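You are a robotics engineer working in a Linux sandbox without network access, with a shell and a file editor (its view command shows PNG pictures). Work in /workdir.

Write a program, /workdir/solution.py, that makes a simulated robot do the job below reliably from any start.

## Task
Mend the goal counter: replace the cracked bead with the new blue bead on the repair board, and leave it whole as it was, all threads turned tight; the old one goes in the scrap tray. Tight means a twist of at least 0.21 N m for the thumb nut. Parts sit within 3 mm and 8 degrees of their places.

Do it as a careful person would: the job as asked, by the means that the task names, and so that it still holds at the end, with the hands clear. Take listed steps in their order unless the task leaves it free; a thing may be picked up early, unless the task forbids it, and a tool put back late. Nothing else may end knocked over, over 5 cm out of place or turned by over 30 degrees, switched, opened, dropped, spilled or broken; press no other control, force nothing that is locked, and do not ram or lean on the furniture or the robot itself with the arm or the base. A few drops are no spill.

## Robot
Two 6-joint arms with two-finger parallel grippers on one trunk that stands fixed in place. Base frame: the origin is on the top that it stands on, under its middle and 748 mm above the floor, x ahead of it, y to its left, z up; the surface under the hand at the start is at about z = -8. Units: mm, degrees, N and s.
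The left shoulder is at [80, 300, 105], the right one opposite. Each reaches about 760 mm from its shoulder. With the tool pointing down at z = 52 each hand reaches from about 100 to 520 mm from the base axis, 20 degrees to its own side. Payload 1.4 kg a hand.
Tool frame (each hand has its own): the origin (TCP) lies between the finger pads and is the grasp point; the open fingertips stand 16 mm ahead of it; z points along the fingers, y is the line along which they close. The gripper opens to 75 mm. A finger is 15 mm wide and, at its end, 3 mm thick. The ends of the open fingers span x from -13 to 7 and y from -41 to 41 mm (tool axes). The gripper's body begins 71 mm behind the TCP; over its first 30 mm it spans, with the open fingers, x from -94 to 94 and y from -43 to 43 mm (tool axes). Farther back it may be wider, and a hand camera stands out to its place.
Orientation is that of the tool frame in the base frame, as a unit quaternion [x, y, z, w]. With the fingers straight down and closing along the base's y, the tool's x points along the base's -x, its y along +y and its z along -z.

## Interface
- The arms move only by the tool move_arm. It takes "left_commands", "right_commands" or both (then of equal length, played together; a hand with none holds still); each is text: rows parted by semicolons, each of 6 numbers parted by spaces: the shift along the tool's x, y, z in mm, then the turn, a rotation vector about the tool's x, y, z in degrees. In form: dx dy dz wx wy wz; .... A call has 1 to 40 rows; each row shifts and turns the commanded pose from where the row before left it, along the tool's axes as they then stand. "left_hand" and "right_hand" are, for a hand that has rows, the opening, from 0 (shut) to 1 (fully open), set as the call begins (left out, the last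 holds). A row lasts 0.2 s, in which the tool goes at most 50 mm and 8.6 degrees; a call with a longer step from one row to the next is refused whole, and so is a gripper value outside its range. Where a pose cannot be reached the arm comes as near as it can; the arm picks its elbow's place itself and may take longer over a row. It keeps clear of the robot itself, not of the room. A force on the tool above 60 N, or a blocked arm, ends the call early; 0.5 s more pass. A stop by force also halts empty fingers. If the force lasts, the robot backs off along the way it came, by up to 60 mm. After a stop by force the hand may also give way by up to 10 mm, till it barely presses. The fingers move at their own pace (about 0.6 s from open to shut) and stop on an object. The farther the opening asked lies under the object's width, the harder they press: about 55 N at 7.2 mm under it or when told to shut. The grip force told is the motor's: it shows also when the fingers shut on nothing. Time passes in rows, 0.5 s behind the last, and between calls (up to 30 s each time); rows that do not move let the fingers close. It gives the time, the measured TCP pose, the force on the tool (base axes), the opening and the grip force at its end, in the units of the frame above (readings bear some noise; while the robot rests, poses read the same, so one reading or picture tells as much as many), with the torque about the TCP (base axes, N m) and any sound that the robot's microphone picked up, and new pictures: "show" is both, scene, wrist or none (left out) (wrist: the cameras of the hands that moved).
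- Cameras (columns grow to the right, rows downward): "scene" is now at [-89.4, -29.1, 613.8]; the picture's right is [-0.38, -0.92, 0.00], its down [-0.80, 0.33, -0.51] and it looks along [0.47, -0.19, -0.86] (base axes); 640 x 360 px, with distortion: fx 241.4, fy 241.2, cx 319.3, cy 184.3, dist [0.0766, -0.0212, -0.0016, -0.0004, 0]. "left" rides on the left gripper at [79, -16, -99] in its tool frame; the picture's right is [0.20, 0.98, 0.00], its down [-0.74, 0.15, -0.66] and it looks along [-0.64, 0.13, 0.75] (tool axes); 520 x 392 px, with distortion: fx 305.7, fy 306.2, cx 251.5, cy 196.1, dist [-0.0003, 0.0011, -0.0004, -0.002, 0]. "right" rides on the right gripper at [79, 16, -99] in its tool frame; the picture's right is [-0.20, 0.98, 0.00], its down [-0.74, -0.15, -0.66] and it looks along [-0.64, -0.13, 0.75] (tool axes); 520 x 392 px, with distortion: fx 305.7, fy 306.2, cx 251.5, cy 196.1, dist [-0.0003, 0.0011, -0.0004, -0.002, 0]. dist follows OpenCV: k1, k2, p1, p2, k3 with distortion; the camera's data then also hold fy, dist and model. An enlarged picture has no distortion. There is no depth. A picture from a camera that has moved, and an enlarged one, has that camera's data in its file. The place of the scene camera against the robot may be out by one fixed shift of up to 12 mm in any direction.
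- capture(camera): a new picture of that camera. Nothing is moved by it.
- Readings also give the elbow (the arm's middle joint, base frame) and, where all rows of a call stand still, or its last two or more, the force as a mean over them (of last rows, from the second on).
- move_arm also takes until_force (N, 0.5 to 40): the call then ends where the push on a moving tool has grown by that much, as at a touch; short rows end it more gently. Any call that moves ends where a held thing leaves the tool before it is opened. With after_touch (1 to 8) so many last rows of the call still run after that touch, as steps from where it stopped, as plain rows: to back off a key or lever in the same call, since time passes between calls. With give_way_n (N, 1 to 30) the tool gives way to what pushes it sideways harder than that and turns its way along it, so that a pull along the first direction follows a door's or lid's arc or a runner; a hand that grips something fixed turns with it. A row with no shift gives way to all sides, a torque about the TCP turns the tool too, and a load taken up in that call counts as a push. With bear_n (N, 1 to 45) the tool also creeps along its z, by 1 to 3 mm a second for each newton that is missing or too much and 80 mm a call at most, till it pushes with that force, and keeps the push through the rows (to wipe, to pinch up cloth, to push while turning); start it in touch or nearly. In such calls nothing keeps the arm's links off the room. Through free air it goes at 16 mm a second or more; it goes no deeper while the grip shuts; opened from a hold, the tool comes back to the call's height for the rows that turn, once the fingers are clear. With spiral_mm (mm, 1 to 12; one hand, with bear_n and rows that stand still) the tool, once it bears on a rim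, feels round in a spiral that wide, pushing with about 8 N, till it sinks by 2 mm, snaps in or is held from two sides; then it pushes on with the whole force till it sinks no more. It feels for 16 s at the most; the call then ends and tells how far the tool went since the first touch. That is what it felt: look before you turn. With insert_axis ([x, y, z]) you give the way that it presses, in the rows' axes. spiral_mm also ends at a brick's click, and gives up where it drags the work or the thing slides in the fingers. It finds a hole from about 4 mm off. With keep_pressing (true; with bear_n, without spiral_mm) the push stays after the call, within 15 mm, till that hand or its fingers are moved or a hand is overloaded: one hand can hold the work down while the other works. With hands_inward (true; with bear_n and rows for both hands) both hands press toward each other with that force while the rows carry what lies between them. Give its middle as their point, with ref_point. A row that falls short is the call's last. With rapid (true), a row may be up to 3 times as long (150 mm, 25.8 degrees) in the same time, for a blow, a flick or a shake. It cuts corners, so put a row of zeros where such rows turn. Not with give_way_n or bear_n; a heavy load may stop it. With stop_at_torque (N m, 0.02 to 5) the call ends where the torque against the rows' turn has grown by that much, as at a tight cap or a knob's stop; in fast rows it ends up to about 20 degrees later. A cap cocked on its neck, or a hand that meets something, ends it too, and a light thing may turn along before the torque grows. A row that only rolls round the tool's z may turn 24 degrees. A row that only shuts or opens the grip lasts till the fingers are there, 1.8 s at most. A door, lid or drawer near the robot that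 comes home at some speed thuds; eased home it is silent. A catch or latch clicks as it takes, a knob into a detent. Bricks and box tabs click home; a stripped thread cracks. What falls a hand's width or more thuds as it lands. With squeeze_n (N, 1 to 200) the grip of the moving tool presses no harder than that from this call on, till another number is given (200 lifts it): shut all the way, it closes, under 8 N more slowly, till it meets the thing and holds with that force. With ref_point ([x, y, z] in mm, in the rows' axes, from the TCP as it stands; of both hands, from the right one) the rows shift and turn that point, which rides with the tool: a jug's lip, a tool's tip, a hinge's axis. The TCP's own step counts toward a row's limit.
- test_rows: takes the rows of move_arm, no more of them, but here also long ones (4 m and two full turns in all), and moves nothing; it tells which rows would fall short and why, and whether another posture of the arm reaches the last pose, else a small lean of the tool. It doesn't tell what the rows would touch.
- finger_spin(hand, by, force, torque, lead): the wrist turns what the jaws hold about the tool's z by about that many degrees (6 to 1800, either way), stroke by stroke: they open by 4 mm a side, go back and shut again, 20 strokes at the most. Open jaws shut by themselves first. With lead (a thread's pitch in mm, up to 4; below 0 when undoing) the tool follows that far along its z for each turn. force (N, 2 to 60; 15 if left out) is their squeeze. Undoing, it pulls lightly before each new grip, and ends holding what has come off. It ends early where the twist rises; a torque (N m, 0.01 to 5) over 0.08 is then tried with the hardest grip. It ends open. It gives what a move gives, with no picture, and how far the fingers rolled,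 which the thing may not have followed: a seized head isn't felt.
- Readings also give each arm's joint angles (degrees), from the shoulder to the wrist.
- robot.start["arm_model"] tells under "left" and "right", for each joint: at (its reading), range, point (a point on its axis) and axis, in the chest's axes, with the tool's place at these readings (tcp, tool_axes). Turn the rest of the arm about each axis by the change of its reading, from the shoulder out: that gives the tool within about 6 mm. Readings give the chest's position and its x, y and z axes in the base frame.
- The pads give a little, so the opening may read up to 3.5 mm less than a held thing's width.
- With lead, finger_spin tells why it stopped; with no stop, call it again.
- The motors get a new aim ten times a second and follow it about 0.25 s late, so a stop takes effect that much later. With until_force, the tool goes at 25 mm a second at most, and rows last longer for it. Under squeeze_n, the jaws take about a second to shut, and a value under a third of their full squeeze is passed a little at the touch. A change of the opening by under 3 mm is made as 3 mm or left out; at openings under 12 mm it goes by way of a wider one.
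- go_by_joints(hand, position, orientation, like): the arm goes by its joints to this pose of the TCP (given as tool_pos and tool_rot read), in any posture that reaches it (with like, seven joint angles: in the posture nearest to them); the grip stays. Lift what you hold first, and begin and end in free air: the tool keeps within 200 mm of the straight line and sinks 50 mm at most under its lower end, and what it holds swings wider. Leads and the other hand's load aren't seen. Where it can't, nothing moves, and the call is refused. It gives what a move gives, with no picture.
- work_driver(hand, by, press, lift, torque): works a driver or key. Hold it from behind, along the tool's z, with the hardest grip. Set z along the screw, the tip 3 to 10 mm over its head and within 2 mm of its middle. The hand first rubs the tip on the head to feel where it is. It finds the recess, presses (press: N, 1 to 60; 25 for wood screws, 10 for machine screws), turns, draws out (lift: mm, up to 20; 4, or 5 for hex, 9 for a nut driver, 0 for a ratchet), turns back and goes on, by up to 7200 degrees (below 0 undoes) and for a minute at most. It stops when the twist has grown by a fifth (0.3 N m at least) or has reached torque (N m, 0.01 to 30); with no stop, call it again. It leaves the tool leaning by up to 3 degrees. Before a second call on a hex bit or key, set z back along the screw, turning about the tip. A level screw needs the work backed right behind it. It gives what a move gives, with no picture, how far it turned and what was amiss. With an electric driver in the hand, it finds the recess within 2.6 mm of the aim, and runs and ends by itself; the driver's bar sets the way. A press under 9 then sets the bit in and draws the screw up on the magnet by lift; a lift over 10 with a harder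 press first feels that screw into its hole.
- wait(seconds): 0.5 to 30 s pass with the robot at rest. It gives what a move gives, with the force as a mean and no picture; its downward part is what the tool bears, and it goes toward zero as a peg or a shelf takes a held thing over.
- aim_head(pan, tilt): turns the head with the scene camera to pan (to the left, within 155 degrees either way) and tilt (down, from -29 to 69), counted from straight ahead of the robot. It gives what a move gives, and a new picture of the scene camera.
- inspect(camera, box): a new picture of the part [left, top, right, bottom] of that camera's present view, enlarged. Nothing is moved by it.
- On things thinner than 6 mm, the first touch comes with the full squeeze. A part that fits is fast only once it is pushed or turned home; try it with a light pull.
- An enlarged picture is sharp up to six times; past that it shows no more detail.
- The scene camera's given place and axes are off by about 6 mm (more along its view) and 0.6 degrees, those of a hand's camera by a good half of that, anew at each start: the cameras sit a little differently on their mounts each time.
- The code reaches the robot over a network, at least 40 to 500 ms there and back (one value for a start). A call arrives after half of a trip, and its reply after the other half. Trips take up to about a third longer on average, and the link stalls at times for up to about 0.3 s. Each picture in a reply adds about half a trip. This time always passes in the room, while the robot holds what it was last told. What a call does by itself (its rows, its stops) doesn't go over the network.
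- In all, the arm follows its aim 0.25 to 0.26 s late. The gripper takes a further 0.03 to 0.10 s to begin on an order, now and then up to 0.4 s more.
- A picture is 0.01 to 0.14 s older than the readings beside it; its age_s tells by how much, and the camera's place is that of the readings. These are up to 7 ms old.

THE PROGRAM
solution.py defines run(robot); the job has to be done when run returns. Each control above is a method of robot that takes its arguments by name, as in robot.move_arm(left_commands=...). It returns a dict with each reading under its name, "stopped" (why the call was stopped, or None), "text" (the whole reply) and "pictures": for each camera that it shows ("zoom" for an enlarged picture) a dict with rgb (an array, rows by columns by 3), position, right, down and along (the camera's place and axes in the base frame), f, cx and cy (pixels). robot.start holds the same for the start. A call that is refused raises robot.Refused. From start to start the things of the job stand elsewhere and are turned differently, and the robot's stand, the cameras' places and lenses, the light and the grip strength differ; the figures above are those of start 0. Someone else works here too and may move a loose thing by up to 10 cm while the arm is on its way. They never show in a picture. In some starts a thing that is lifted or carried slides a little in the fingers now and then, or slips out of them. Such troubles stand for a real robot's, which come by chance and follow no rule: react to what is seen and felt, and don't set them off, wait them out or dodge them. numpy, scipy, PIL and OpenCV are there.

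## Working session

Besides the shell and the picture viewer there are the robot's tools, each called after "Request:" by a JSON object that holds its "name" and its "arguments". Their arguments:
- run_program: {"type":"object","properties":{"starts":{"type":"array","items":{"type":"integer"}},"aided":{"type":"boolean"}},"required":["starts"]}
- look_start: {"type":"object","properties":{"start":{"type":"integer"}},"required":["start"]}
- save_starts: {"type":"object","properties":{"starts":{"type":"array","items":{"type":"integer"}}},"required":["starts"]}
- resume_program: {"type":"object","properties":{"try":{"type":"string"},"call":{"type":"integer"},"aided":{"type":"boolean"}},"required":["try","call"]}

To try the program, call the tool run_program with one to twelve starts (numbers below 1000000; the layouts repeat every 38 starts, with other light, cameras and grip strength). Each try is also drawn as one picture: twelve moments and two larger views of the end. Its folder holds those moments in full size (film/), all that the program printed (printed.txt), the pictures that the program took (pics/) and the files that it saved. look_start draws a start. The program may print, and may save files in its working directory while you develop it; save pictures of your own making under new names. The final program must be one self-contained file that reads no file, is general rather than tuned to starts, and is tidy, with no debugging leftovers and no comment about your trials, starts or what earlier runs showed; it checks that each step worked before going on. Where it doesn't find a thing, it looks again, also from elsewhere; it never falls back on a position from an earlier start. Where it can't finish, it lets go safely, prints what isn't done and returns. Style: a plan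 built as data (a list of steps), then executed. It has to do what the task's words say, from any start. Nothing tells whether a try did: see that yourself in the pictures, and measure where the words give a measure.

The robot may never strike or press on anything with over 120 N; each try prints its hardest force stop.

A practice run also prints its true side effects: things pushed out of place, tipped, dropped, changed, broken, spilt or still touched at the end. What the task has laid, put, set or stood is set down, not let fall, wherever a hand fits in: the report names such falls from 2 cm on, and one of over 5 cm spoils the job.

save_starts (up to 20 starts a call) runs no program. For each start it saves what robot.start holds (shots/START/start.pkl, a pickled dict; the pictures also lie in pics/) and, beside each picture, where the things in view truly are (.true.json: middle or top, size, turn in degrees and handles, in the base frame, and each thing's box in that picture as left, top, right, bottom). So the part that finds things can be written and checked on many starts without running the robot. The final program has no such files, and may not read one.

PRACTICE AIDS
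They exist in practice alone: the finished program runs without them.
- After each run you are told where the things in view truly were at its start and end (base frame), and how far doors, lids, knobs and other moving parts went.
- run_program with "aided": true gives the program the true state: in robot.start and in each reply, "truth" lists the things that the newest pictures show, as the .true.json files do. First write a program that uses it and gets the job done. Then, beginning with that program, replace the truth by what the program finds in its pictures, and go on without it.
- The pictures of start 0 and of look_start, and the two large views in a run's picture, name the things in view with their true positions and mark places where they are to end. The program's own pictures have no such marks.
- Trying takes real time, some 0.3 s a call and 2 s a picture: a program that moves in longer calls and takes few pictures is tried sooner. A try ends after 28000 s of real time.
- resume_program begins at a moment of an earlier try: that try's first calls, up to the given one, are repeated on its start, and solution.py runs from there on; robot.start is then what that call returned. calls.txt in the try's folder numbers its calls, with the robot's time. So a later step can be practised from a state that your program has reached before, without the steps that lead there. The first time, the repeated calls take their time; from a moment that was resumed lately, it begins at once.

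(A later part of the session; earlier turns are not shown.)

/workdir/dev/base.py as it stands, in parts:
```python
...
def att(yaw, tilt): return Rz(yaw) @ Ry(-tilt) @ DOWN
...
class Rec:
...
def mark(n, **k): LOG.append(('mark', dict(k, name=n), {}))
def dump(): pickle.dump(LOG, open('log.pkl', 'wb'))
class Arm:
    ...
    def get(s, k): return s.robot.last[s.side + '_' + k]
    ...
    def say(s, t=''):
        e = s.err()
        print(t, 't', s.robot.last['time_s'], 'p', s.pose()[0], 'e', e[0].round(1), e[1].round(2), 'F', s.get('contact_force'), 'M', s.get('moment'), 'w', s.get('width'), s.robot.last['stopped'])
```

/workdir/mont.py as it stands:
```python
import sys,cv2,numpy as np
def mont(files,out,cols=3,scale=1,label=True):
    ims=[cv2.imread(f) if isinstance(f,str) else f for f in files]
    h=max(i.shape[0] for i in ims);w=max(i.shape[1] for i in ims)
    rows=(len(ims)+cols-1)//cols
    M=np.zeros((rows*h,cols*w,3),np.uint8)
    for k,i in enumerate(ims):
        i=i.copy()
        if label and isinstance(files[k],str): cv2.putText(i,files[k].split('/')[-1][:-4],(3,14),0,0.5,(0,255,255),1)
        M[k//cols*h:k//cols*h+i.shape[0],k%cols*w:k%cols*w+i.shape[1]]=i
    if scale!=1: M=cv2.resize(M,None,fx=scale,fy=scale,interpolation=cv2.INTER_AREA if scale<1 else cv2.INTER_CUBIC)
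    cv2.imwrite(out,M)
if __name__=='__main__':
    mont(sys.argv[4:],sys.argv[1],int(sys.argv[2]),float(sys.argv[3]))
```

Request:
{"name": "run_program", "arguments": {"starts": [4], "aided": true}}

```text
start 4: the program ran to its end; ended at 55 s after 48 calls; force stops 0; side effects: sc bracket is still touched; picture: runs/005_start4/film.png
truly, at the start (base frame, mm): blue bead middle [344.0, 190.0, 39.0], turned -91.0 degrees; blue bead middle [344.0, 190.0, 52.0], turned -91.0 degrees; blue bead middle [301.0, 293.0, 10.0], turned -57.0 degrees; blue bead middle [344.0, 190.0, 78.0], turned -91.0 degrees; white bead middle [344.0, 190.0, 91.0], turned -91.0 degrees; rubber bumper middle [344.0, 190.0, 102.0], turned -91.0 degrees; end bracket middle [353.0, 190.0, 132.0], turned -91.0 degrees; thumb nut middle [344.0, 190.0, 144.0], turned -91.0 degrees; cracked bead middle [344.0, 190.0, 65.0], turned -91.0 degrees; scrap top [314.0, 49.0, 7.0], turned -91.0 degrees; linen napkin middle [357.0, -332.0, 11.0], its own corners [[379.0, -318.0, -5.0], [394.0, -416.0, -2.0], [415.0, -410.0, 16.0], [372.0, -199.0, -5.0]], 28% lying open; counter frame middle [352.0, 190.0, 77.0], turned -91.0 degrees; repair board middle [344.0, 190.0, 8.0], turned -91.0 degrees; guest tray leaflet middle [605.0, -364.0, 127.0], turned -91.0 degrees; goal counter leaflet middle [607.0, 199.0, 127.0], turned -92.0 degrees; scrap tray middle [314.0, 49.0, 13.0], turned -91.0 degrees
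truly, at the end (base frame, mm): rubber bumper middle [340.0, 183.0, 31.0], turned -91.0 degrees; blue bead middle [340.0, 182.0, 41.0], turned -91.0 degrees; blue bead middle [339.0, 180.0, 54.0], turned -91.0 degrees; blue bead middle [298.0, 289.0, 10.0], turned -57.0 degrees; blue bead middle [337.0, 177.0, 80.0], turned -91.0 degrees; white bead middle [336.0, 176.0, 93.0], turned -91.0 degrees; rubber bumper middle [336.0, 175.0, 104.0], turned -91.0 degrees; end bracket middle [343.0, 172.0, 134.0], turned -91.0 degrees; thumb nut middle [334.0, 171.0, 146.0], turned -91.0 degrees; cracked bead middle [338.0, 179.0, 67.0], turned -91.0 degrees; scrap top [311.0, 45.0, 7.0], turned -91.0 degrees; counter frame middle [345.0, 178.0, 80.0], turned -91.0 degrees; repair board middle [341.0, 185.0, 8.0], turned -91.0 degrees; scrap tray middle [311.0, 45.0, 13.0], turned -91.0 degrees; goal counter leaflet middle [607.0, 199.0, 127.0], turned -92.0 degrees; linen napkin middle [357.0, -332.0, 11.0], its own corners [[379.0, -318.0, -5.0], [394.0, -416.0, -2.0], [415.0, -410.0, 16.0], [372.0, -199.0, -5.0]], 28% lying open
.6 123.6] e [  5.9  25.6 -66.4] [ 5.73 -3.56  0.11] F [2.9, 6.7, 9.4] M [-0.4, -0.02, 0.12] w 36.7 None
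[0 1 0] t 39.9 p [349.8 218.1 123.4] e [  5.8  25.1 -66.6] [ 5.62 -3.44  0.23] F [2.3, 6.0, 8.6] M [-0.4, -0.07, 0.07] w 36.7 None
[0 1 0] t 40.7 p [349.7 218.3 123.2] e [  5.7  24.3 -66.8] [ 5.39 -3.33  0.34] F [2.2, 5.7, 10.2] M [-0.39, 0.04, 0.07] w 36.7 None
[0 1 0] t 41.6 p [349.7 218.5 123.1] e [  5.7  23.5 -66.9] [ 5.27 -3.32  0.34] F [2.8, 5.3, 11.4] M [-0.41, -0.02, 0.09] w 36.7 None
[ 0 -1  0] t 42.5 p [349.7 218.6 123. ] e [  5.7  24.6 -67. ] [ 5.27 -3.32  0.34] F [3.7, 6.3, 10.6] M [-0.41, -0.03, 0.12] w 36.7 None
[ 0 -1  0] t 43.4 p [349.7 218.6 123. ] e [  5.7  25.6 -67. ] [ 5.27 -3.32  0.34] F [3.5, 6.5, 12.0] M [-0.41, 0.0, 0.1] w 36.7 None
[ 0 -1  0] t 44.2 p [349.7 218.5 122.9] e [  5.7  26.5 -67.1] [ 5.27 -3.32  0.34] F [3.1, 7.0, 10.3] M [-0.42, 0.01, 0.14] w 36.7 None
[ 0 -1  0] t 45.1 p [349.7 218.4 122.9] e [  5.7  27.4 -67.1] [ 5.27 -3.32  0.34] F [3.1, 7.1, 9.6] M [-0.4, 0.03, 0.13] w 36.7 None
[ 0 -1  0] t 46.0 p [349.7 218.2 122.9] e [  5.7  28.2 -67.1] [ 5.27 -3.32  0.34] F [2.1, 7.4, 9.2] M [-0.39, 0.01, 0.07] w 36.7 None
[0 0 1] t 46.9 p [349.7 218.2 122.9] e [  5.7  28.2 -68.1] [ 5.27 -3.32  0.34] F [1.5, 6.7, 8.5] M [-0.36, -0.01, 0.1] w 36.7 None
[0 0 1] t 47.7 p [349.7 218.2 122.9] e [  5.7  28.2 -69.1] [ 5.27 -3.32  0.34] F [1.5, 7.4, 8.6] M [-0.39, 0.01, 0.09] w 36.7 None
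[0 0 1] t 48.6 p [349.6 218.2 123. ] e [  5.6  28.2 -70. ] [ 5.27 -3.32  0.34] F [1.3, 6.2, 6.9] M [-0.37, 0.02, 0.09] w 36.7 None
[0 0 1] t 49.5 p [349.6 218.2 123. ] e [  5.6  28.2 -71. ] [ 5.27 -3.32  0.34] F [1.1, 7.3, 6.7] M [-0.38, -0.04, 0.11] w 36.7 None
[0 0 1] t 50.4 p [349.6 218.3 123. ] e [  5.6  28.3 -72. ] [ 5.27 -3.32  0.34] F [0.8, 6.8, 6.4] M [-0.32, -0.05, 0.09] w 36.7 None
[ 0  0 -1] t 51.3 p [349.6 218.3 123. ] e [  5.6  28.3 -71. ] [ 5.27 -3.32  0.34] F [1.5, 7.7, 5.8] M [-0.33, -0.06, 0.08] w 36.7 None
[ 0  0 -1] t 52.2 p [349.6 218.2 123. ] e [  5.6  28.2 -70. ] [ 5.27 -3.32  0.34] F [2.0, 6.2, 6.2] M [-0.31, 0.0, 0.07] w 36.7 None
[ 0  0 -1] t 53.1 p [349.6 218.1 123. ] e [  5.6  28.1 -69. ] [ 5.27 -3.32  0.34] F [1.4, 6.0, 7.4] M [-0.27, -0.05, 0.05] w 36.7 None
[ 0  0 -1] t 54.0 p [349.6 218.2 122.9] e [  5.6  28.2 -68.1] [ 5.27 -3.32  0.34] F [2.1, 5.8, 7.5] M [-0.3, -0.02, 0.06] w 36.8 None
[ 0  0 -1] t 54.8 p [349.8 218.2 122.7] e [  5.8  28.2 -67.3] [ 5.27 -3.32  0.34] F [3.0, 7.1, 9.6] M [-0.32, -0.02, 0.11] w 36.7 None
```

```bash
cd /workdir && head -48 runs/005_start4/printed.txt | cut -c1-250; ls runs/005_start4 runs/005_start4/pics | tr '\n' ' '; python3 mont.py pics/m.png 4 0.9 $(ls runs/005_start4/pics/*{left,right}.png | grep -v 000)
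```

```text
zero t 0.9 p [397.4 294.2 114. ] e [0. 0. 0.] [0. 0. 0.] F [-0.4, -0.6, 0.6] M [-0.05, -0.01, 0.03] w 75.0 None
zero t 1.8 p [397.4 294.2 114. ] e [0. 0. 0.] [0. 0. 0.] F [-0.9, 0.0, 0.4] M [0.01, 0.03, -0.01] w 75.0 None
zero t 2.6 p [397.4 294.2 114. ] e [0. 0. 0.] [0. 0. 0.] F [-1.1, -0.4, -0.2] M [0.0, -0.01, 0.01] w 75.0 None
time_s: 2.6
left_tool_pos: [397.4, 294.2, 114.0]
left_tool_rot: [-0.002, 1.0, -0.005, -0.006]
left_contact_force: [-1.1, -0.4, -0.2]
left_mean force: [-0.1, 0.06, 0.15]
left_moment: [0.0, -0.01, 0.01]
left_width: 75.0
left_finger_force: 0.1
left_joint angles: [0.6, 25.2, 0.0, 76.4, 79.2, 89.4, 0.9]
left_elbow: [191.9, 299.1, 344.0]
right_tool_pos: [397.6, -294.3, 121.6]
right_tool_rot: [0.003, 1.0, 0.006, -0.011]
right_contact_force: [0.2, -1.1, 0.3]
right_mean force: [-0.05, 0.1, 0.17]
right_moment: [0.0, -0.01, 0.05]
right_width: 75.0
right_finger_force: 0.0
right_joint angles: [0.5, 26.0, 0.0, 73.6, 81.7, 89.3, 0.8]
right_elbow: [195.9, -299.1, 342.1]
left joints allow a turn about the tool's z of: [120.0, -120.0]
chest position: [-0.1, -0.0, 104.9]
chest axes: [[1.0, 0.0, 0.0], [0.0, 1.0, 0.0], [0.0, 0.0, 1.0]]
head pan, tilt: [24.7, 58.0]
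dict_keys(['stopped', 'text', 'time_s', 'left_tool_pos', 'left_tool_rot', 'left_contact_force', 'left_mean force', 'left_moment', 'left_width', 'left_finger_force', 'left_joint angles', 'left_elbow', 'right_tool_pos', 'right_tool_rot', 'right_contact
up t 3.7 p [396.5 293.7 150.9] e [ -0.9  -0.5 -83.1] [ 0.  -0.8  0. ] F [-1.5, 1.3, -1.5] M [0.03, 0.01, 0.03] w 75.0 None
over t 5.1 p [361.7 231.1 145.7] e [ 17.7  41.1 -74.3] [ 7.46 -4.36  0.34] F [6.6, 9.7, 7.0] M [-0.25, 0.09, 0.14] w 73.8 None
R t 10.1 p [344.9 -25.6 158.9] e [  0.9  -5.6 -71.1] [-1.05  0.28 -1.73] F [1.0, 0.0, 1.2] M [-0.03, 0.0, -0.01] w 75.0 None
[33.9, 7.3, 0.0, 95.0, 48.6, 55.5, -45.0]
over t 11.5 p [355.2 207.7 143. ] e [ 11.2  17.7 -77. ] [ 3.67 -3.55 -0.34] F [3.0, 4.3, 4.6] M [-0.14, -0.08, 0.05] w 24.4 None
over t 12.9 p [349.7 197.2 142.3] e [  5.7   7.2 -77.7] [ 1.37 -2.41 -0.23] F [1.2, 1.4, 0.9] M [-0.04, 0.0, 0.01] w 0.0 None
over t 16.5 p [334.5 201.8 136.9] e [ -9.5  11.8 -83.1] [ 2.59  2.11 -1.94] F [-0.7, 2.2, 3.8] M [0.0, -0.02, 0.01] w 24.8 None
over t 22.7 p [379.6 205.9 141.7] e [ 35.6  15.9 -78.3] [ 3.73 -8.11  2.92] F [8.5, 4.0, 0.8] M [0.08, 0.03, 0.09] w 24.3 None
over t 26.6 p [353.2 213.4 134.5] e [ 13.2  23.4 -55.5] [ 4.67 -5.77  0.68] F [-0.9, 9.6, 12.4] M [-0.48, 0.14, -0.26] w 36.5 None
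over t 28.4 p [349.7 217.1 124.1] e [  5.7  27.1 -65.9] [ 5.62 -4.59  0.11] F [0.1, 7.1, 9.2] M [-0.4, 0.03, 0.03] w 36.7 None
[1 0 0] t 29.4 p [349.3 217.1 124. ] e [  4.3  27.1 -66. ] [ 5.5  -4.47  0.11] F [-0.1, 8.0, 9.4] M [-0.36, -0.05, 0.08] w 36.7 None
[1 0 0] t 30.2 p [349.5 217.1 123.9] e [  3.5  27.1 -66.1] [ 5.62 -4.24  0.11] F [-1.4, 8.5, 8.6] M [-0.42, -0.06, 0.06] w 36.7 None
[1 0 0] t 31.1 p [349.6 217.2 123.9] e [  2.6  27.2 -66.1] [ 5.73 -4.01  0.11] F [-0.6, 7.5, 7.1] M [-0.39, -0.09, 0.09] w 36.7 None
[1 0 0] t 32.0 p [349.9 217.4 123.8] e [  1.9  27.4 -66.2] [ 5.85 -3.67  0.11] F [-0.2, 8.1, 8.0] M [-0.4, -0.06, 0.09] w 36.7 None
[1 0 0] t 32.9 p [350.1 217.5 123.7] e [  1.1  27.5 -66.3] [ 5.73 -3.56  0.11] F [-1.1, 6.8, 8.0] M [-0.41, -0.1, 0.08] w 36.7 None
[-1  0  0] t 33.8 p [350.2 217.5 123.6] e [  2.2  27.5 -66.4] [ 5.73 -3.56  0.11] F [-0.7, 7.4, 7.5] M [-0.42, -0.06, 0.08] w 36.7 None
[-1  0  0] t 34.6 p [350.1 217.5 123.6] e [  3.1  27.5 -66.4] [ 5.73 -3.56  0.11] F [0.2, 8.4, 7.2] M [-0.36, -0.05, 0.12] w 36.7 None
[-1  0  0] t 35.5 p [350.1 217.5 123.6] e [  4.1  27.5 -66.4] [ 5.73 -3.56  0.11] F [1.4, 6.9, 6.4] M [-0.3, -0.04, 0.14] w 36.7 None
[-1  0  0] t 36.4 p [350.  217.4 123.6] e [  5.   27.4 -66.4] [ 5.73 -3.56  0.11] F [0.9, 6.7, 8.7] M [-0.38, -0.05, 0.05] w 36.7 None
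[-1  0  0] t 37.2 p [350.  217.5 123.6] e [  6.   27.5 -66.4] [ 5.73 -3.56  0.11] F [1.7, 7.3, 6.8] M [-0.35, -0.05, 0.07] w 36.7 None
[0 1 0] t 38.1 p [350.  217.5 123.7] e [  6.   26.5 -66.3] [ 5.73 -3.56  0.11] F [0.8, 6.7, 6.0] M [-0.31, -0.04, 0.14] w 36.7 None
runs/005_start4: calls.txt film film.png log.pkl pics printed.txt solution.py  runs/005_start4/pics: 000_left.json 000_left.png 000_right.json 000_right.png 000_scene.json 000_scene.png 005_left.json 005_left.png 005_scene.json 005_scene.png 007_right.json 007_right.png 007_scene.json 007_scene.png 008_left.json 008_left.png 009_right.json 009_right.png 010_left.json 010_left.png 011_right.json 011_right.png 012_left.json 012_left.png 014_right.json 014_right.png 015_left.json 015_left.png 017_right.json 017_right.png 018_left.json 018_left.png 019_right.json 019_right.png 020_left.json 020_left.png 
```

View /workdir/pics/m.png

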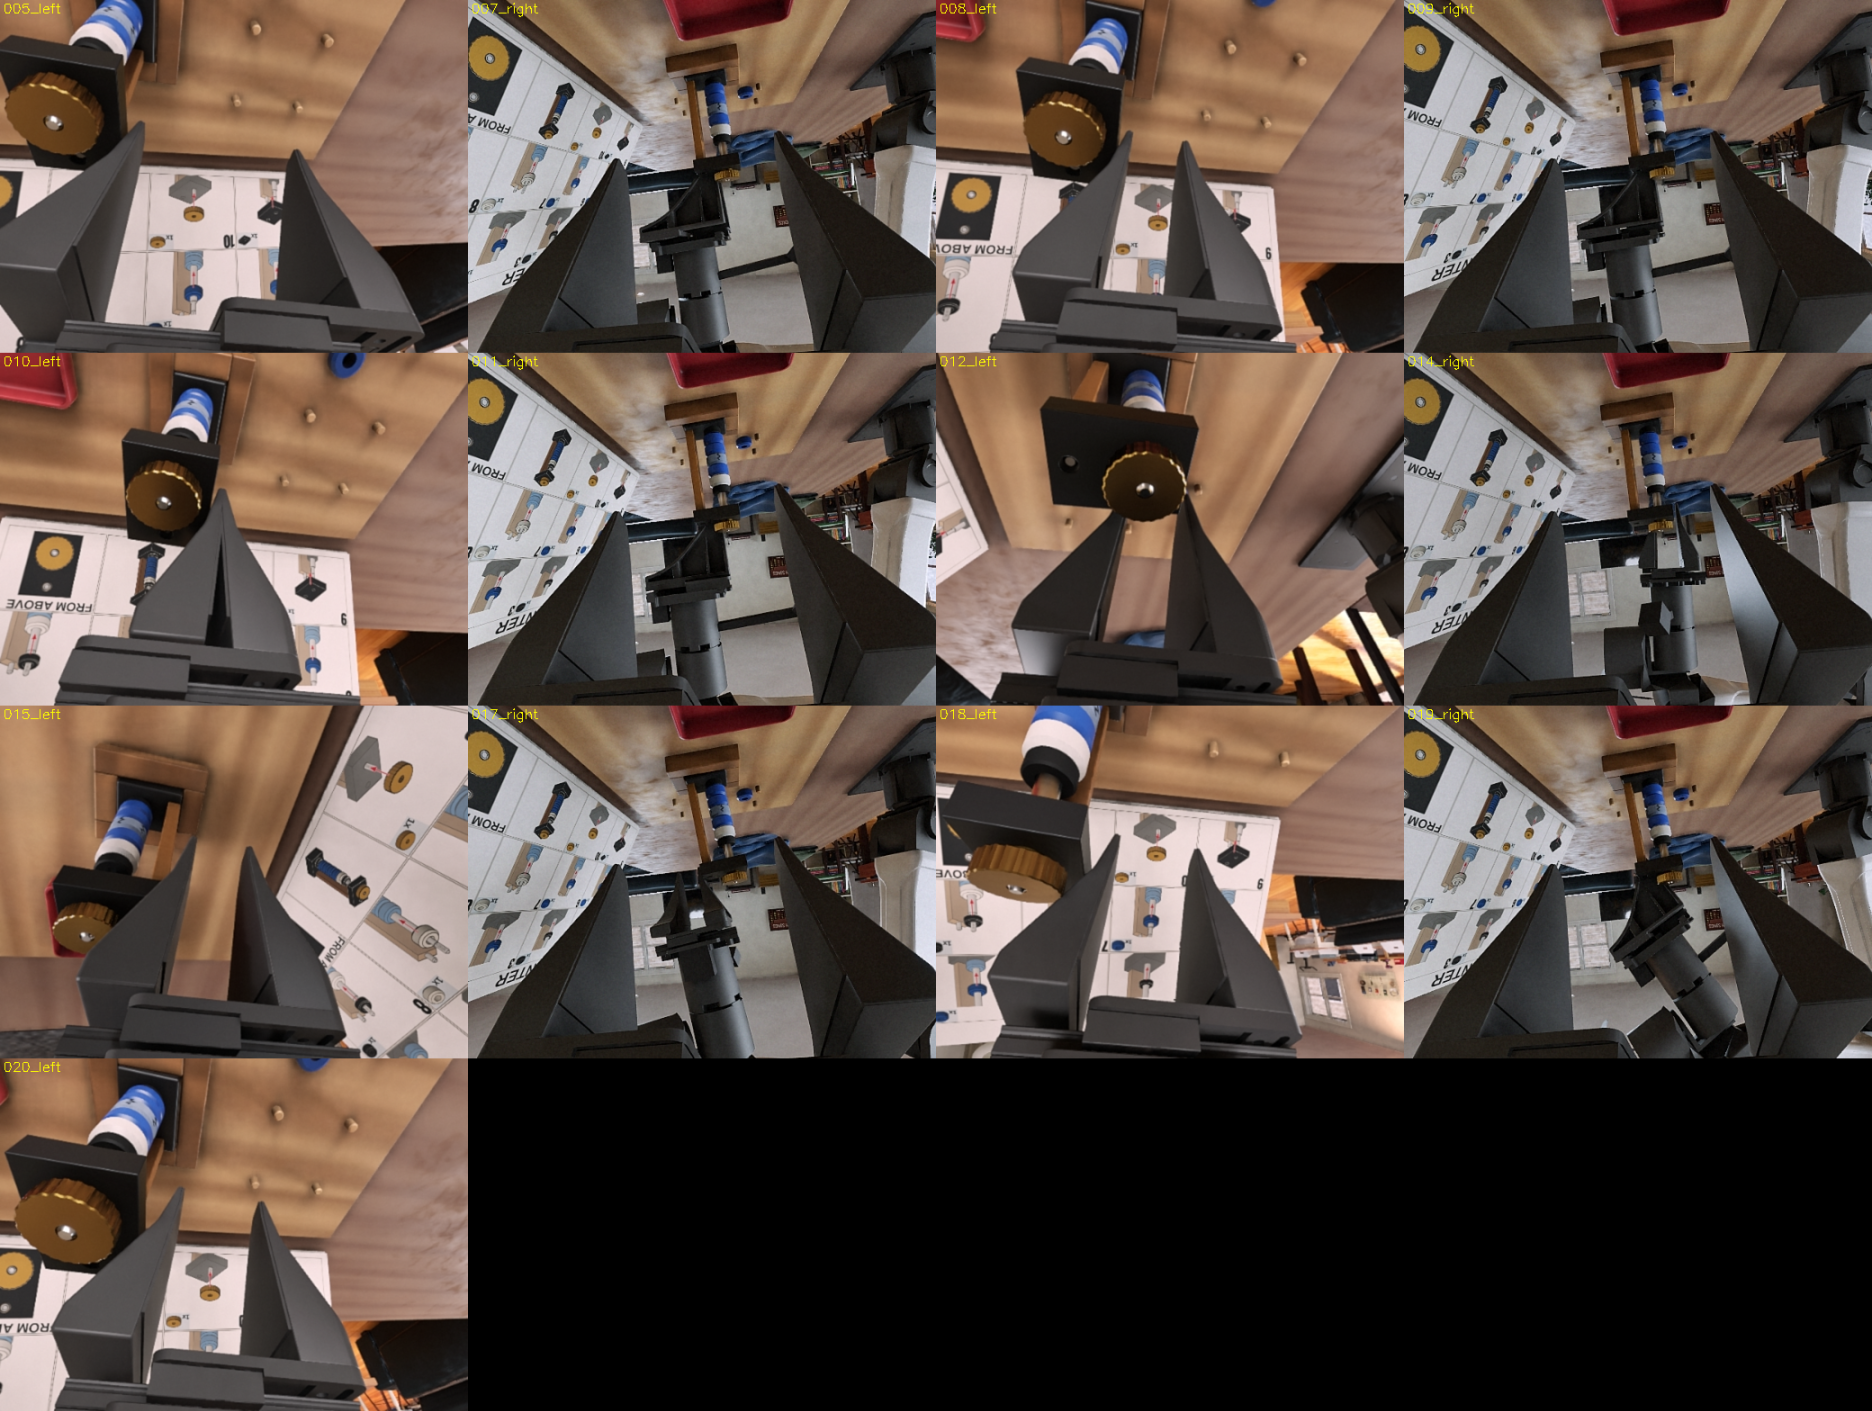

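```bash
cd /workdir && cat > txt.py <<'E'
import pickle,sys
L=pickle.load(open(sys.argv[1]+'/log.pkl','rb'))
std=('time_s','left_tool','right_tool','left_cont','right_cont','left_mom','right_mom','left_wid','right_wid','left_fing','right_fing','left_joint','right_joint','left_elb','right_elb','chest','head','left_mean','right_mean','left joints allow','right joints allow')
n=-1
for nm,k,r in L:
    if nm=='mark': continue
    n+=1
    if nm in('inspect','capture'): continue
    ex=[l for l in r['text'].split('\n') if not l.startswith(std)]
    if ex or r['stopped']: print(n,nm,r['stopped'],ex)
E
python3 txt.py runs/005_start4 | cut -c1-700; python3 -c "
import pickle
L=pickle.load(open('runs/005_start4/log.pkl','rb'))
for i in (4,5,6): print(L[i][1],L[i][2]['left_joint angles'],L[i][2]['right_joint angles'])
print(L[5][2].keys())
"
```

```text
4 move_arm None ['left hand out of reach, approached as far as the arm can: row 2 (row 2: joint 4 at its end (1 is at the shoulder); short by 23.0 mm and 0.0 degrees)']
6 move_arm None ['right hand out of reach, approached as far as the arm can: row 2 (row 2: joint 4 at its end (1 is at the shoulder); short by 25.0 mm and 0.0 degrees)']
{'left_commands': '0.3606 -0.2993 -29.9963 0.0000 0.0000 0.0000; 0.3606 -0.2993 -29.9963 0.0000 0.0000 0.0000; 0.3606 -0.2993 -29.9963 0.0000 0.0000 0.0000; 0.3606 -0.2993 -29.9963 0.0000 0.0000 0.0000'} [0.7, 25.2, 0.0, 67.8, 86.9, 89.4, 0.9] [0.5, 26.0, 0.0, 73.6, 81.7, 89.3, 0.8]
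{'show': 'both', 'left_commands': '13.4095 -25.9594 3.9206 -0.1432 -0.1719 0.0573; 13.3951 -25.9824 3.8155 -0.1432 -0.1719 0.0573; 13.3804 -26.0052 3.7103 -0.1432 -0.1719 0.0573; 13.3654 -26.0278 3.6052 -0.1432 -0.1719 0.0573'} [15.2, 15.7, 0.0, 81.6, 80.4, 98.4, 15.3] [0.5, 26.0, 0.0, 73.6, 81.7, 89.3, 0.8]
{'right_commands': '0.5508 0.2983 -24.9922 0.0000 0.0000 0.0000; 0.5508 0.2983 -24.9922 0.0000 0.0000 0.0000; 0.5508 0.2983 -24.9922 0.0000 0.0000 0.0000; 0.5508 0.2983 -24.9922 0.0000 0.0000 0.0000'} [15.6, 15.6, 0.0, 81.6, 80.4, 98.5, 15.7] [0.5, 26.1, 0.0, 67.2, 87.3, 89.3, 0.8]
dict_keys(['stopped', 'text', 'time_s', 'left_tool_pos', 'left_tool_rot', 'left_contact_force', 'left_moment', 'left_width', 'left_finger_force', 'left_joint angles', 'left_elbow', 'right_tool_pos', 'right_tool_rot', 'right_contact_force', 'right_moment', 'right_width', 'right_finger_force', 'right_joint angles', 'right_elbow', "left joints allow a turn about the tool's z of", 'chest position', 'chest axes', 'head pan, tilt', 'truth', 'pictures'])
```

```bash
cd /workdir && cat > dev/kin.py <<'E'
class Chain:
    USED = [0, 1, 3, 4, 5, 6]
    def __init__(s, start, side):
        m = start['arm_model'][side]
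        C = np.array(start['chest axes'], float).T; c = np.array(start['chest position'], float)
        s.q0 = np.array(m['at'])[s.USED]; s.lim = np.array(m['range'])[s.USED]
        s.pt = np.array(m['point'])[s.USED] @ C.T + c
        ax = np.array(m['axis'])[s.USED] @ C.T; s.ax = ax / np.linalg.norm(ax, axis=1)[:, None]
        s.p0 = C @ m['tcp'] + c; s.R0 = Rot.from_matrix(C @ np.array(m['tool_axes']).T).as_matrix()
    def fk(s, q, jac=False):
        R = np.eye(3); t = np.zeros(3); A = []; P = []
        Rs = Rot.from_rotvec(s.ax * np.radians(q - s.q0)[:, None]).as_matrix()
        for i in range(6):
            A.append(R @ s.ax[i]); P.append(R @ s.pt[i] + t)
            t = t + R @ (s.pt[i] - Rs[i] @ s.pt[i]); R = R @ Rs[i]
        p = R @ s.p0 + t
        if not jac: return p, R @ s.R0
        A = np.array(A)
        return p, R @ s.R0, np.vstack([np.cross(A, p - np.array(P)).T, A.T])
    def ik(s, p, R, q):
        q = np.array(q, float)
        for _ in range(60):
            pp, RR, J = s.fk(q, True)
            e = np.r_[p - pp, 200 * Rot.from_matrix(R @ RR.T).as_rotvec()]
            if np.abs(e).max() < 1e-3: return q
            J[3:] *= 200
            d = np.degrees(np.linalg.solve(J.T @ J + np.eye(6), J.T @ e))
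            q += d * min(1, 20 / np.abs(d).max())
        return None
    def margin(s, q): return -99 if q is None else min((q - s.lim[:, 0]).min(), (s.lim[:, 1] - q).min())
E
cat > t.py <<'E'
exec(open('dev/base.py').read());exec(open('dev/kin.py').read())
np.set_printoptions(precision=2,suppress=True,linewidth=200)
L=pickle.load(open('runs/005_start4/log.pkl','rb'))
for side in ['left','right']:
  ch=Chain(L[0][2],side)
  for n,k,r in L[:22:3]:
    if n!='move_arm':continue
    q=np.array(r[side+'_joint angles'])[ch.USED]
    p,R=ch.fk(q)
    print(q,p-r[side+'_tool_pos'],np.degrees((Rot.from_matrix(R)*Rot.from_quat(r[side+'_tool_rot']).inv()).as_rotvec()),r[side+'_width'])
ch=Chain(L[0][2],'left')
for r in (215,290,375):
  for z in (10,60,160,215):
    print('r',r,'z',z)
    for tilt in (0,10,20,30,45):
        print('   tilt',tilt,[int(ch.margin(ch.ik(np.array([60+r,300,z]),att(y,tilt),ch.q0))) for y in (0,30,45,60,75,90,110)],end='')
    print()
for r in (60,100,140,180,450,500):
    print(r,[[int(ch.margin(ch.ik(np.array([60+r,300,z]),att(0,t),ch.q0))) for t in (0,10,20,30,45)] for z in (10,100,200)])
E
python3 t.py
```

```text
[ 0.6 25.2 76.4 79.2 89.4  0.9] [-0.38 -0.15 -0.35] [-0.02  0.12  0.07] 75.0
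[15.6 15.6 81.6 80.4 98.5 15.7] [-0.11 -0.32 -0.28] [-0.03 -0.01 -0.07] 74.0
[ 12.4   4.4  97.   81.2  92.2 100.5] [-0.05  0.1  -0.32] [ 0.07  0.   -0.01] 24.8
[17.2 12.9 89.9 74.4 96.7 17.1] [-0.4   0.21 -0.05] [-0.04 -0.06 -0.06] 36.7
[17.1 13.5 89.3 75.  96.6 17.1] [-0.09  0.29 -0.17] [-0.08 -0.03  0.01] 36.7
[ 0.5 26.  73.6 81.7 89.3  0.8] [ 0.11 -0.02 -0.35] [0.   0.05 0.04] 75.0
[ 0.5 26.1 67.2 87.3 89.3  0.8] [-0.56  0.17 -0.05] [0.01 0.04 0.04] 75.0
[ 33.9   7.3  95.   48.3  55.1 -45.8] [ 0.02 -0.28 -0.39] [0.04 0.04 0.03] 75.0
[ 33.9   7.3  95.   48.3  55.1 -45.8] [ 0.02 -0.28 -0.39] [0.04 0.04 0.03] 75.0
[ 33.9   7.3  95.   48.3  55.1 -45.8] [ 0.02 -0.28 -0.39] [0.04 0.04 0.03] 75.0
r 215 z 10
   tilt 0 [39, 39, 39, 39, 39, 38, 19]   tilt 10 [38, 38, 38, 38, 38, 31, 11]   tilt 20 [29, 30, 32, 34, 36, 23, 2]   tilt 30 [21, 23, 26, 31, 31, 14, -6]   tilt 45 [8, 13, 19, 27, 16, -1, -20]
r 215 z 60
   tilt 0 [27, 27, 27, 27, 27, 26, 19]   tilt 10 [35, 34, 32, 30, 28, 25, 11]   tilt 20 [38, 40, 37, 33, 28, 23, 2]   tilt 30 [30, 33, 36, 35, 27, 14, -6]   tilt 45 [18, 23, 29, 35, 16, -1, -20]
r 215 z 160
   tilt 0 [4, 4, 4, 4, 3, 3, 2]   tilt 10 [12, 11, 9, 7, 5, 2, 0]   tilt 20 [20, 17, 14, 10, 5, 0, -5]   tilt 30 [28, 24, 18, 12, 4, -2, -11]   tilt 45 [40, 33, 23, 11, 0, -10, -20]
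r 215 z 215
   tilt 0 [-8, -8, -8, -8, -8, -8, -9]   tilt 10 [0, -1, -2, -4, -6, -9, -13]   tilt 20 [8, 5, 2, -1, -6, -11, -17]   tilt 30 [17, 12, 7, 0, -7, -15, -23]   tilt 45 [30, 22, 12, 0, -12, -23, -33]
r 290 z 10
   tilt 0 [36, 36, 37, 37, 38, 36, 16]   tilt 10 [47, 46, 45, 43, 40, 30, 10]   tilt 20 [44, 46, 47, 47, 40, 24, 3]   tilt 30 [34, 37, 41, 45, 35, 17, -3]   tilt 45 [19, 24, 31, 40, 24, 5, -15]
r 290 z 60
   tilt 0 [25, 25, 26, 26, 26, 27, 16]   tilt 10 [36, 35, 33, 31, 29, 26, 10]   tilt 20 [47, 44, 40, 36, 30, 24, 3]   tilt 30 [42, 45, 47, 40, 31, 17, -3]   tilt 45 [27, 32, 39, 44, 24, 5, -15]
r 290 z 160
   tilt 0 [2, 3, 3, 3, 4, 4, 4]   tilt 10 [13, 12, 10, 8, 6, 3, 0]   tilt 20 [24, 21, 17, 13, 7, 2, -5]   tilt 30 [35, 30, 24, 16, 8, 0, -11]   tilt 45 [48, 44, 34, 21, 6, -7, -22]
r 290 z 215
   tilt 0 [-11, -11, -10, -9, -9, -8, -8]   tilt 10 [0, -1, -2, -4, -7, -9, -13]   tilt 20 [11, 8, 4, 0, -5, -11, -18]   tilt 30 [23, 18, 12, 4, -4, -14, -25]   tilt 45 [40, 32, 22, 8, -6, -21, -36]
r 375 z 10
   tilt 0 [27, 28, 28, 29, 31, 32, 14]   tilt 10 [41, 40, 38, 36, 34, 30, 9]   tilt 20 [56, 52, 48, 43, 37, 25, 4]   tilt 30 [53, 56, 58, 49, 37, 20, -1]   tilt 45 [36, 42, 49, 45, 30, 9, -12]
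r 375 z 60
   tilt 0 [17, 17, 18, 19, 20, 21, 14]   tilt 10 [31, 29, 28, 26, 24, 21, 9]   tilt 20 [45, 41, 37, 32, 26, 20, 4]   tilt 30 [59, 54, 47, 38, 28, 17, -1]   tilt 45 [43, 48, 52, 45, 28, 9, -12]
r 375 z 160
   tilt 0 [-8, -7, -5, -4, -2, -1, 0]   tilt 10 [7, 6, 5, 3, 0, -1, -5]   tilt 20 [22, 19, 15, 9, 3, -3, -11]   tilt 30 [36, 31, 24, 16, 5, -5, -20]   tilt 45 [58, 50, 39, 24, 6, -11, -35]
r 375 z 215
   tilt 0 [-99, -99, -99, -29, -21, -18, -15]   tilt 10 [-9, -10, -12, -14, -16, -19, -22]   tilt 20 [8, 4, 0, -5, -12, -20, -33]   tilt 30 [23, 18, 11, 1, -9, -23, -99]   tilt 45 [45, 37, 27, 11, -7, -29, -99]
60 [[19, 16, 13, 1, -24], [4, 6, 6, 7, 0], [-14, -11, -7, -3, 2]]
100 [[24, 19, 15, 11, -12], [10, 13, 16, 18, 7], [-10, -5, 0, 3, 11]]
140 [[31, 24, 18, 12, 5], [14, 19, 23, 27, 18], [-7, -1, 4, 10, 19]]
180 [[39, 31, 23, 16, 5], [17, 23, 29, 35, 26], [-5, 1, 9, 16, 27]]
450 [[11, 31, 48, 65, 54], [-99, 10, 29, 46, 66], [-99, -99, -3, 21, 48]]
500 [[-99, 17, 40, 59, 68], [-99, -99, 18, 40, 68], [-99, -99, -99, 8, 45]]
```

```bash
cd /workdir && cat >> dev/kin.py <<'E'
def project(cam, P):
    d = np.atleast_2d(P) - cam['position']; z = d @ cam['along']
    return np.c_[cam['cx'] + cam['f'] * (d @ cam['right']) / z, cam['cy'] + cam.get('fy', cam['f']) * (d @ cam['down']) / z]
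class KArm(Arm):
    def __init__(s, robot, side):
        super().__init__(robot, side); s.ch = Chain(robot.start, side)
    def q(s): return np.array(s.get('joint angles'))[Chain.USED]
    def go(s, p, R=None, **k):
        q = s.ch.ik(np.array(p, float), s.cR if R is None else R, s.q())
        assert s.ch.margin(q) > 1.5, (p, q)
        r = super().go(p, R, **k)
        mark('cmd', side=s.side, p=s.cp, R=s.cR, q=q)
        assert 'out of reach' not in r['text'], r['text']
        return r
E
cat > dev/e2.py <<'E'
def run(robot):
    robot = Rec(robot)
    try:
        L = KArm(robot, 'left'); R = KArm(robot, 'right')
        L.go([390, 300, 215], att(0, 30)); L.say('up')
        R.go([390, -300, 215], att(0, 30)); R.say('up')
        L.go([400, 100, 220], att(0, 30), hand=0.35); L.say()
        R.go([360, -40, 240], att(75, 55), show='both'); R.say('R')
        robot.inspect(camera='right', box=[130, 100, 390, 296])
        L.go([400, 100, 220], att(0, 30), hand=0.7); L.say()
        robot.inspect(camera='right', box=[130, 100, 390, 296])
        L.go([400, 60, 240], att(-70, 80), hand=0.35); L.say()
        robot.capture(camera='right')
        robot.inspect(camera='right', box=[130, 100, 390, 296])
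        R.go([390, -300, 215], att(0, 30)); R.say('up')
        L.go([344, 190, 215], att(0, 30), hand=0.55); L.say()
        L.go([344, 190, 190], att(0, 30), show='wrist'); L.say()
        robot.inspect(camera='left', box=[150, 0, 370, 166])
        for d in ([1,0,0],[0,1,0],[0,0,1]):
            for sg in [1]*8+[-1]*8:
                L.go(L.cp + 2*sg*np.array(d)); L.say(str(sg*np.array(d)))
        robot.wait(seconds=3); L.say('wait')
        robot.wait(seconds=10); L.say('wait')
    finally:
        dump()
E
cat dev/base.py dev/kin.py dev/e2.py > solution.py
```

```text
(no output)
```

Request:
{"name": "run_program", "arguments": {"starts": [4], "aided": true}}

```text
start 4: the program ran to its end; ended at 79 s after 64 calls; force stops 0; side effects: none; picture: runs/006_start4/film.png
truly, at the start (base frame, mm): blue bead middle [344.0, 190.0, 39.0], turned -91.0 degrees; blue bead middle [344.0, 190.0, 52.0], turned -91.0 degrees; blue bead middle [301.0, 293.0, 10.0], turned -57.0 degrees; blue bead middle [344.0, 190.0, 78.0], turned -91.0 degrees; white bead middle [344.0, 190.0, 91.0], turned -91.0 degrees; rubber bumper middle [344.0, 190.0, 102.0], turned -91.0 degrees; end bracket middle [353.0, 190.0, 132.0], turned -91.0 degrees; thumb nut middle [344.0, 190.0, 144.0], turned -91.0 degrees; cracked bead middle [344.0, 190.0, 65.0], turned -91.0 degrees; scrap top [314.0, 49.0, 7.0], turned -91.0 degrees; linen napkin middle [357.0, -332.0, 11.0], its own corners [[379.0, -318.0, -5.0], [394.0, -416.0, -2.0], [415.0, -410.0, 16.0], [372.0, -199.0, -5.0]], 28% lying open; counter frame middle [352.0, 190.0, 77.0], turned -91.0 degrees; repair board middle [344.0, 190.0, 8.0], turned -91.0 degrees; guest tray leaflet middle [605.0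, -364.0, 127.0], turned -91.0 degrees; goal counter leaflet middle [607.0, 199.0, 127.0], turned -92.0 degrees; scrap tray middle [314.0, 49.0, 13.0], turned -91.0 degrees
truly, at the end (base frame, mm): blue bead middle [344.0, 190.0, 39.0], turned -91.0 degrees; blue bead middle [344.0, 190.0, 52.0], turned -91.0 degrees; blue bead middle [301.0, 293.0, 10.0], turned -57.0 degrees; blue bead middle [344.0, 190.0, 78.0], turned -91.0 degrees; white bead middle [344.0, 190.0, 91.0], turned -91.0 degrees; rubber bumper middle [344.0, 190.0, 102.0], turned -91.0 degrees; end bracket middle [353.0, 190.0, 132.0], turned -91.0 degrees; thumb nut middle [344.0, 190.0, 144.0], turned -91.0 degrees; cracked bead middle [344.0, 190.0, 65.0], turned -91.0 degrees; scrap top [314.0, 49.0, 7.0], turned -91.0 degrees; counter frame middle [352.0, 190.0, 77.0], turned -91.0 degrees; repair board middle [344.0, 190.0, 8.0], turned -91.0 degrees; linen napkin middle [357.0, -332.0, 11.0], its own corners [[379.0, -318.0, -5.0], [394.0, -416.0, -2.0], [415.0, -410.0, 16.0], [372.0, -199.0, -5.0]], 28% lying open; scrap tray middle [314.0, 49.0, 13.0], turned -91.0 degrees; guest tray leaflet middle [605.0, -364.0, 127.0], turned -91.0 degrees; goal counter leaflet middle [607.0, 199.0, 127.0], turned -92.0 degrees
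0.04] w 41.5 None
[ 0 -1  0] t 50.4 p [341.4 192.1 189.8] e [-2.6  2.1 -0.2] [-0.02  0.34 -0.36] F [-0.7, 0.5, 0.2] M [0.02, 0.01, 0.0] w 41.5 None
[0 0 1] t 51.3 p [341.4 192.1 189.8] e [-2.6  2.1 -2.2] [-0.05  0.34 -0.25] F [-1.2, 1.1, -1.5] M [-0.02, 0.03, -0.03] w 41.5 None
[0 0 1] t 52.2 p [342.7 191.6 192. ] e [-1.3  1.6 -2. ] [-0.19 -0.02 -0.17] F [-1.0, 1.0, -1.0] M [-0.01, -0.01, -0.08] w 41.5 None
[0 0 1] t 53.1 p [343.3 191.3 193.7] e [-0.7  1.3 -2.3] [-0.27 -0.16 -0.31] F [-0.6, 1.3, -2.1] M [0.02, 0.02, -0.04] w 41.5 None
[0 0 1] t 54.0 p [344.  191.  197.3] e [ 0.   1.  -0.7] [-0.3  -0.38 -0.2 ] F [-1.1, 1.4, -0.9] M [-0.02, -0.01, 0.01] w 41.5 None
[0 0 1] t 54.8 p [344.1 190.9 199. ] e [ 0.1  0.9 -1. ] [-0.3  -0.27 -0.2 ] F [-1.6, 0.8, -0.7] M [0.01, -0.03, 0.04] w 41.5 None
[0 0 1] t 55.7 p [343.6 191.2 200.4] e [-0.4  1.2 -1.6] [-0.27 -0.27 -0.31] F [-1.2, 0.8, -1.0] M [0.0, -0.02, -0.04] w 41.5 None
[0 0 1] t 56.6 p [344.4 190.6 203.2] e [ 0.4  0.6 -0.8] [-0.3  -0.27 -0.2 ] F [-0.7, 0.9, -1.1] M [-0.02, -0.01, -0.04] w 41.5 None
[0 0 1] t 57.5 p [344.1 190.9 204.6] e [ 0.1  0.9 -1.4] [-0.3  -0.27 -0.2 ] F [-1.5, 0.9, -1.8] M [-0.03, -0.03, -0.03] w 41.5 None
[ 0  0 -1] t 58.4 p [343.3 190.4 204.8] e [-0.7  0.4  0.8] [-0.27 -0.16 -0.31] F [-0.2, 1.6, -0.7] M [-0.04, 0.05, -0.03] w 41.5 None
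[ 0  0 -1] t 59.3 p [343.3 190.5 204.8] e [-0.7  0.5  2.8] [-0.27 -0.16 -0.31] F [-0.5, 1.2, -0.1] M [-0.02, 0.06, -0.04] w 41.5 None
[ 0  0 -1] t 60.2 p [343.3 190.5 204.8] e [-0.7  0.5  4.8] [-0.27 -0.16 -0.31] F [0.1, 0.3, 0.6] M [-0.01, 0.05, -0.02] w 41.5 None
[ 0  0 -1] t 61.1 p [343.  190.6 202.5] e [-1.   0.6  4.5] [-0.19 -0.02 -0.17] F [0.2, -0.7, 1.2] M [0.03, 0.03, -0.01] w 41.5 None
[ 0  0 -1] t 61.9 p [343.  190.5 200.8] e [-1.   0.5  4.8] [-0.16  0.09 -0.28] F [-0.3, 1.0, 1.1] M [0.02, 0.07, -0.03] w 41.5 None
[ 0  0 -1] t 62.8 p [342.8 190.7 198.2] e [-1.2  0.7  4.2] [-0.05  0.34 -0.25] F [0.2, 0.3, 0.9] M [0.0, 0.05, 0.01] w 41.5 None
[ 0  0 -1] t 63.7 p [343.1 190.6 195.7] e [-0.9  0.6  3.7] [-0.05  0.34 -0.25] F [0.9, 1.2, 1.5] M [0.01, 0.06, -0.01] w 41.5 None
[ 0  0 -1] t 64.5 p [343.6 190.6 193.9] e [-0.4  0.6  3.9] [-0.05  0.34 -0.25] F [0.0, -0.9, 1.1] M [0.03, 0.03, 0.0] w 41.5 None
wait t 68.3 p [344.  190.5 194. ] e [0.  0.5 4. ] [-0.05  0.2  -0.25] F [1.7, 0.3, 1.3] M [0.02, -0.01, -0.04] w 41.5 None
wait t 79.0 p [343.9 190.5 194. ] e [-0.1  0.5  4. ] [-0.05  0.2  -0.25] F [-0.3, -0.6, 1.7] M [0.03, 0.06, -0.03] w 41.5 None
```

```bash
cd /workdir && python3 mont.py pics/m.png 3 1.2 $(ls runs/006_start4/pics/*.png | grep -v -e 000 -e scene) ; cat > t.py <<'E'
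exec(open('dev/base.py').read());exec(open('dev/kin.py').read())
np.set_printoptions(precision=2,suppress=True,linewidth=200,sign=' ',floatmode='fixed')
L=pickle.load(open('runs/006_start4/log.pkl','rb'))
ch=Chain(L[0][2],'left');prev=None
for i,(n,k,r) in enumerate(L):
    if n=='mark' and k['side']=='left':
        r=L[i-1][2]
        q=np.array(r['left_joint angles'])[ch.USED]
        q2=ch.ik(np.array(r['left_tool_pos']),Rot.from_quat(r['left_tool_rot']).as_matrix(),q)
        print(k['q']-(prev if prev is not None else 0),q2-k['q'],r['left_tool_pos']-k['p']);prev=k['q']
E
python3 t.py | head -42
```

```text
[ 0.01 -2.68 88.80 63.89 90.01  0.00] [ 0.31  0.25 -0.43  1.22 -0.46  0.66] [-3.30 -3.60 -0.60]
[ 34.13  18.11 -22.19   8.54  16.29  30.42] [-0.31 -1.13  1.33 -1.34 -1.16 -1.38] [-0.70  0.00  1.50]
[-0.00 -0.00  0.00 -0.00 -0.00 -0.00] [-0.26 -1.23  1.37 -0.67 -0.63 -0.66] [-2.60  2.20  1.30]
[-16.12 -24.08  53.43 -77.83 -67.17 -42.94] [ 0.37 -0.86 -0.89  2.38  2.22  0.90] [-0.40  1.60  3.80]
[  6.70   1.99 -27.96  72.32  62.95  34.26] [-0.02 -0.64  0.91 -1.21 -0.71 -0.78] [ 0.40 -1.70 -0.40]
[-0.00 -1.47  7.16 -5.69 -0.00  0.00] [ 0.19  0.96 -0.82  2.10 -0.19  0.00] [-4.70  0.50 -2.80]
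[-0.18  0.38 -0.32 -0.09 -0.08 -0.16] [ 0.45  0.62 -0.55  1.11  0.07  0.33] [-2.50 -1.50 -1.40]
[-0.18  0.38 -0.32 -0.09 -0.08 -0.16] [ 0.36  0.24 -0.18  1.05 -0.07  0.26] [-3.80 -0.80 -1.60]
[-0.18  0.38 -0.32 -0.09 -0.08 -0.16] [ 0.47 -0.07  0.05  0.98  0.12  0.54] [-4.60 -0.70 -1.10]
[-0.17  0.38 -0.33 -0.08 -0.08 -0.16] [ 0.62 -0.50  0.45  0.92  0.24  0.66] [-6.30 -0.60 -1.10]
[-0.17  0.38 -0.33 -0.08 -0.08 -0.15] [ 0.74 -0.62  0.81  0.91  0.21  0.81] [-7.70 -0.90 -2.50]
[-0.17  0.38 -0.33 -0.08 -0.08 -0.15] [ 0.75 -0.76  1.11  0.85  0.17  0.84] [-8.60 -0.70 -3.40]
[-0.17  0.38 -0.34 -0.07 -0.08 -0.15] [ 0.72 -0.63  0.94  0.85  0.36  0.99] [-7.70 -0.50 -3.00]
[-0.16  0.38 -0.34 -0.07 -0.08 -0.15] [ 0.68 -0.78  1.10  0.98  0.44  1.07] [-8.70  0.30 -3.30]
[ 0.16 -0.38  0.34  0.07  0.08  0.15] [ 0.51 -0.37  0.69  0.95  0.35  0.91] [-6.60  0.30 -3.10]
[ 0.17 -0.38  0.34  0.07  0.08  0.15] [ 0.39 -0.08  0.45  0.77  0.32  0.68] [-4.70  0.20 -3.00]
[ 0.17 -0.38  0.33  0.08  0.08  0.15] [ 0.25  0.29  0.10  0.73  0.25  0.55] [-2.80  0.10 -2.90]
[ 0.17 -0.38  0.33  0.08  0.08  0.15] [ 0.18  0.72 -0.28  0.66  0.21  0.48] [-0.80 -0.40 -2.90]
[ 0.17 -0.38  0.33  0.08  0.08  0.16] [ 0.12  1.04 -0.62  0.61  0.05  0.34] [ 0.70 -1.10 -2.60]
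[ 0.18 -0.38  0.32  0.09  0.08  0.16] [-0.05  1.41 -0.95  0.55 -0.03  0.18] [ 2.60 -1.10 -2.50]
[ 0.18 -0.38  0.32  0.09  0.08  0.16] [-0.20  1.32 -1.29  0.42 -0.13  0.00] [ 4.10 -1.10  0.00]
[ 0.18 -0.38  0.32  0.09  0.08  0.16] [-0.39  1.21 -1.21  0.26 -0.28 -0.18] [ 4.50 -0.50  0.30]
[-0.40 -0.20  0.18 -0.05 -0.18 -0.36] [ 0.07  1.27 -1.00  0.36  0.03  0.13] [ 3.10 -1.80 -1.20]
[-0.40 -0.19  0.17 -0.05 -0.19 -0.36] [ 0.29  1.07 -0.78  0.41  0.19  0.55] [ 1.80 -2.30 -1.40]
[-0.40 -0.19  0.17 -0.05 -0.19 -0.36] [ 0.59  1.03 -0.63  0.36  0.33  0.83] [ 1.10 -3.50 -1.90]
[-0.40 -0.19  0.17 -0.05 -0.19 -0.36] [ 0.36  1.15 -0.92  0.54  0.39  0.82] [ 1.90 -2.30 -1.10]
[-0.41 -0.18  0.16 -0.05 -0.19 -0.37] [ 0.58  1.04 -0.81  0.54  0.74  0.95] [ 1.40 -2.30 -1.10]
[-0.41 -0.18  0.16 -0.05 -0.19 -0.37] [ 0.50  1.08 -0.85  0.67  0.77  0.87] [ 1.30 -1.60 -1.20]
[-0.41 -0.18  0.16 -0.05 -0.19 -0.37] [ 0.69  1.05 -0.82  0.71  0.87  1.04] [ 0.80 -2.30 -1.20]
[-0.41 -0.18  0.15 -0.05 -0.20 -0.37] [ 0.60  1.15 -0.95  0.71  0.83  0.96] [ 1.40 -2.10 -1.00]
[ 0.41  0.18 -0.15  0.05  0.20  0.37] [ 0.11  0.81 -0.87  0.75  0.53  0.52] [ 1.10  0.20  0.10]
[ 0.41  0.18 -0.16  0.05  0.19  0.37] [-0.02  0.62 -0.70  0.69  0.31  0.20] [ 0.60  0.70  0.10]
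[ 0.41  0.18 -0.16  0.05  0.19  0.37] [-0.19  0.47 -0.48  0.57  0.17 -0.18] [ 0.40  1.60 -0.30]
[ 0.41  0.18 -0.16  0.05  0.19  0.37] [-0.14  0.25 -0.29  0.55  0.04 -0.33] [-0.60  1.40 -0.30]
[ 0.40  0.19 -0.17  0.05  0.19  0.36] [-0.46  0.10 -0.16  0.51 -0.12 -0.62] [-0.60  3.00 -0.30]
[ 0.40  0.19 -0.17  0.05  0.19  0.36] [-0.35 -0.03 -0.08  0.49 -0.30 -0.59] [-1.30  2.10 -0.10]
[ 0.40  0.19 -0.17  0.05  0.19  0.36] [-0.37 -0.29  0.19  0.45 -0.39 -0.47] [-2.30  2.30 -0.30]
[ 0.40  0.20 -0.18  0.05  0.18  0.36] [-0.34 -0.47  0.36  0.30 -0.47 -0.56] [-2.60  2.10 -0.20]
[ 0.00  0.10 -0.55  0.45  0.00  0.00] [-0.34 -0.56  0.90 -0.14 -0.44 -0.45] [-2.60  2.10 -2.20]
[-0.00  0.10 -0.55  0.45 -0.00 -0.00] [-0.33 -0.61  1.01 -0.57 -0.38 -0.37] [-1.30  1.60 -2.00]
[-0.00  0.10 -0.56  0.45  0.00 -0.00] [-0.36 -0.65  1.17 -0.88 -0.47 -0.52] [-0.70  1.30 -2.30]
[-0.00  0.11 -0.56  0.45 -0.00 -0.00] [-0.30 -0.60  0.82 -0.78 -0.34 -0.40] [ 0.00  1.00 -0.70]
```

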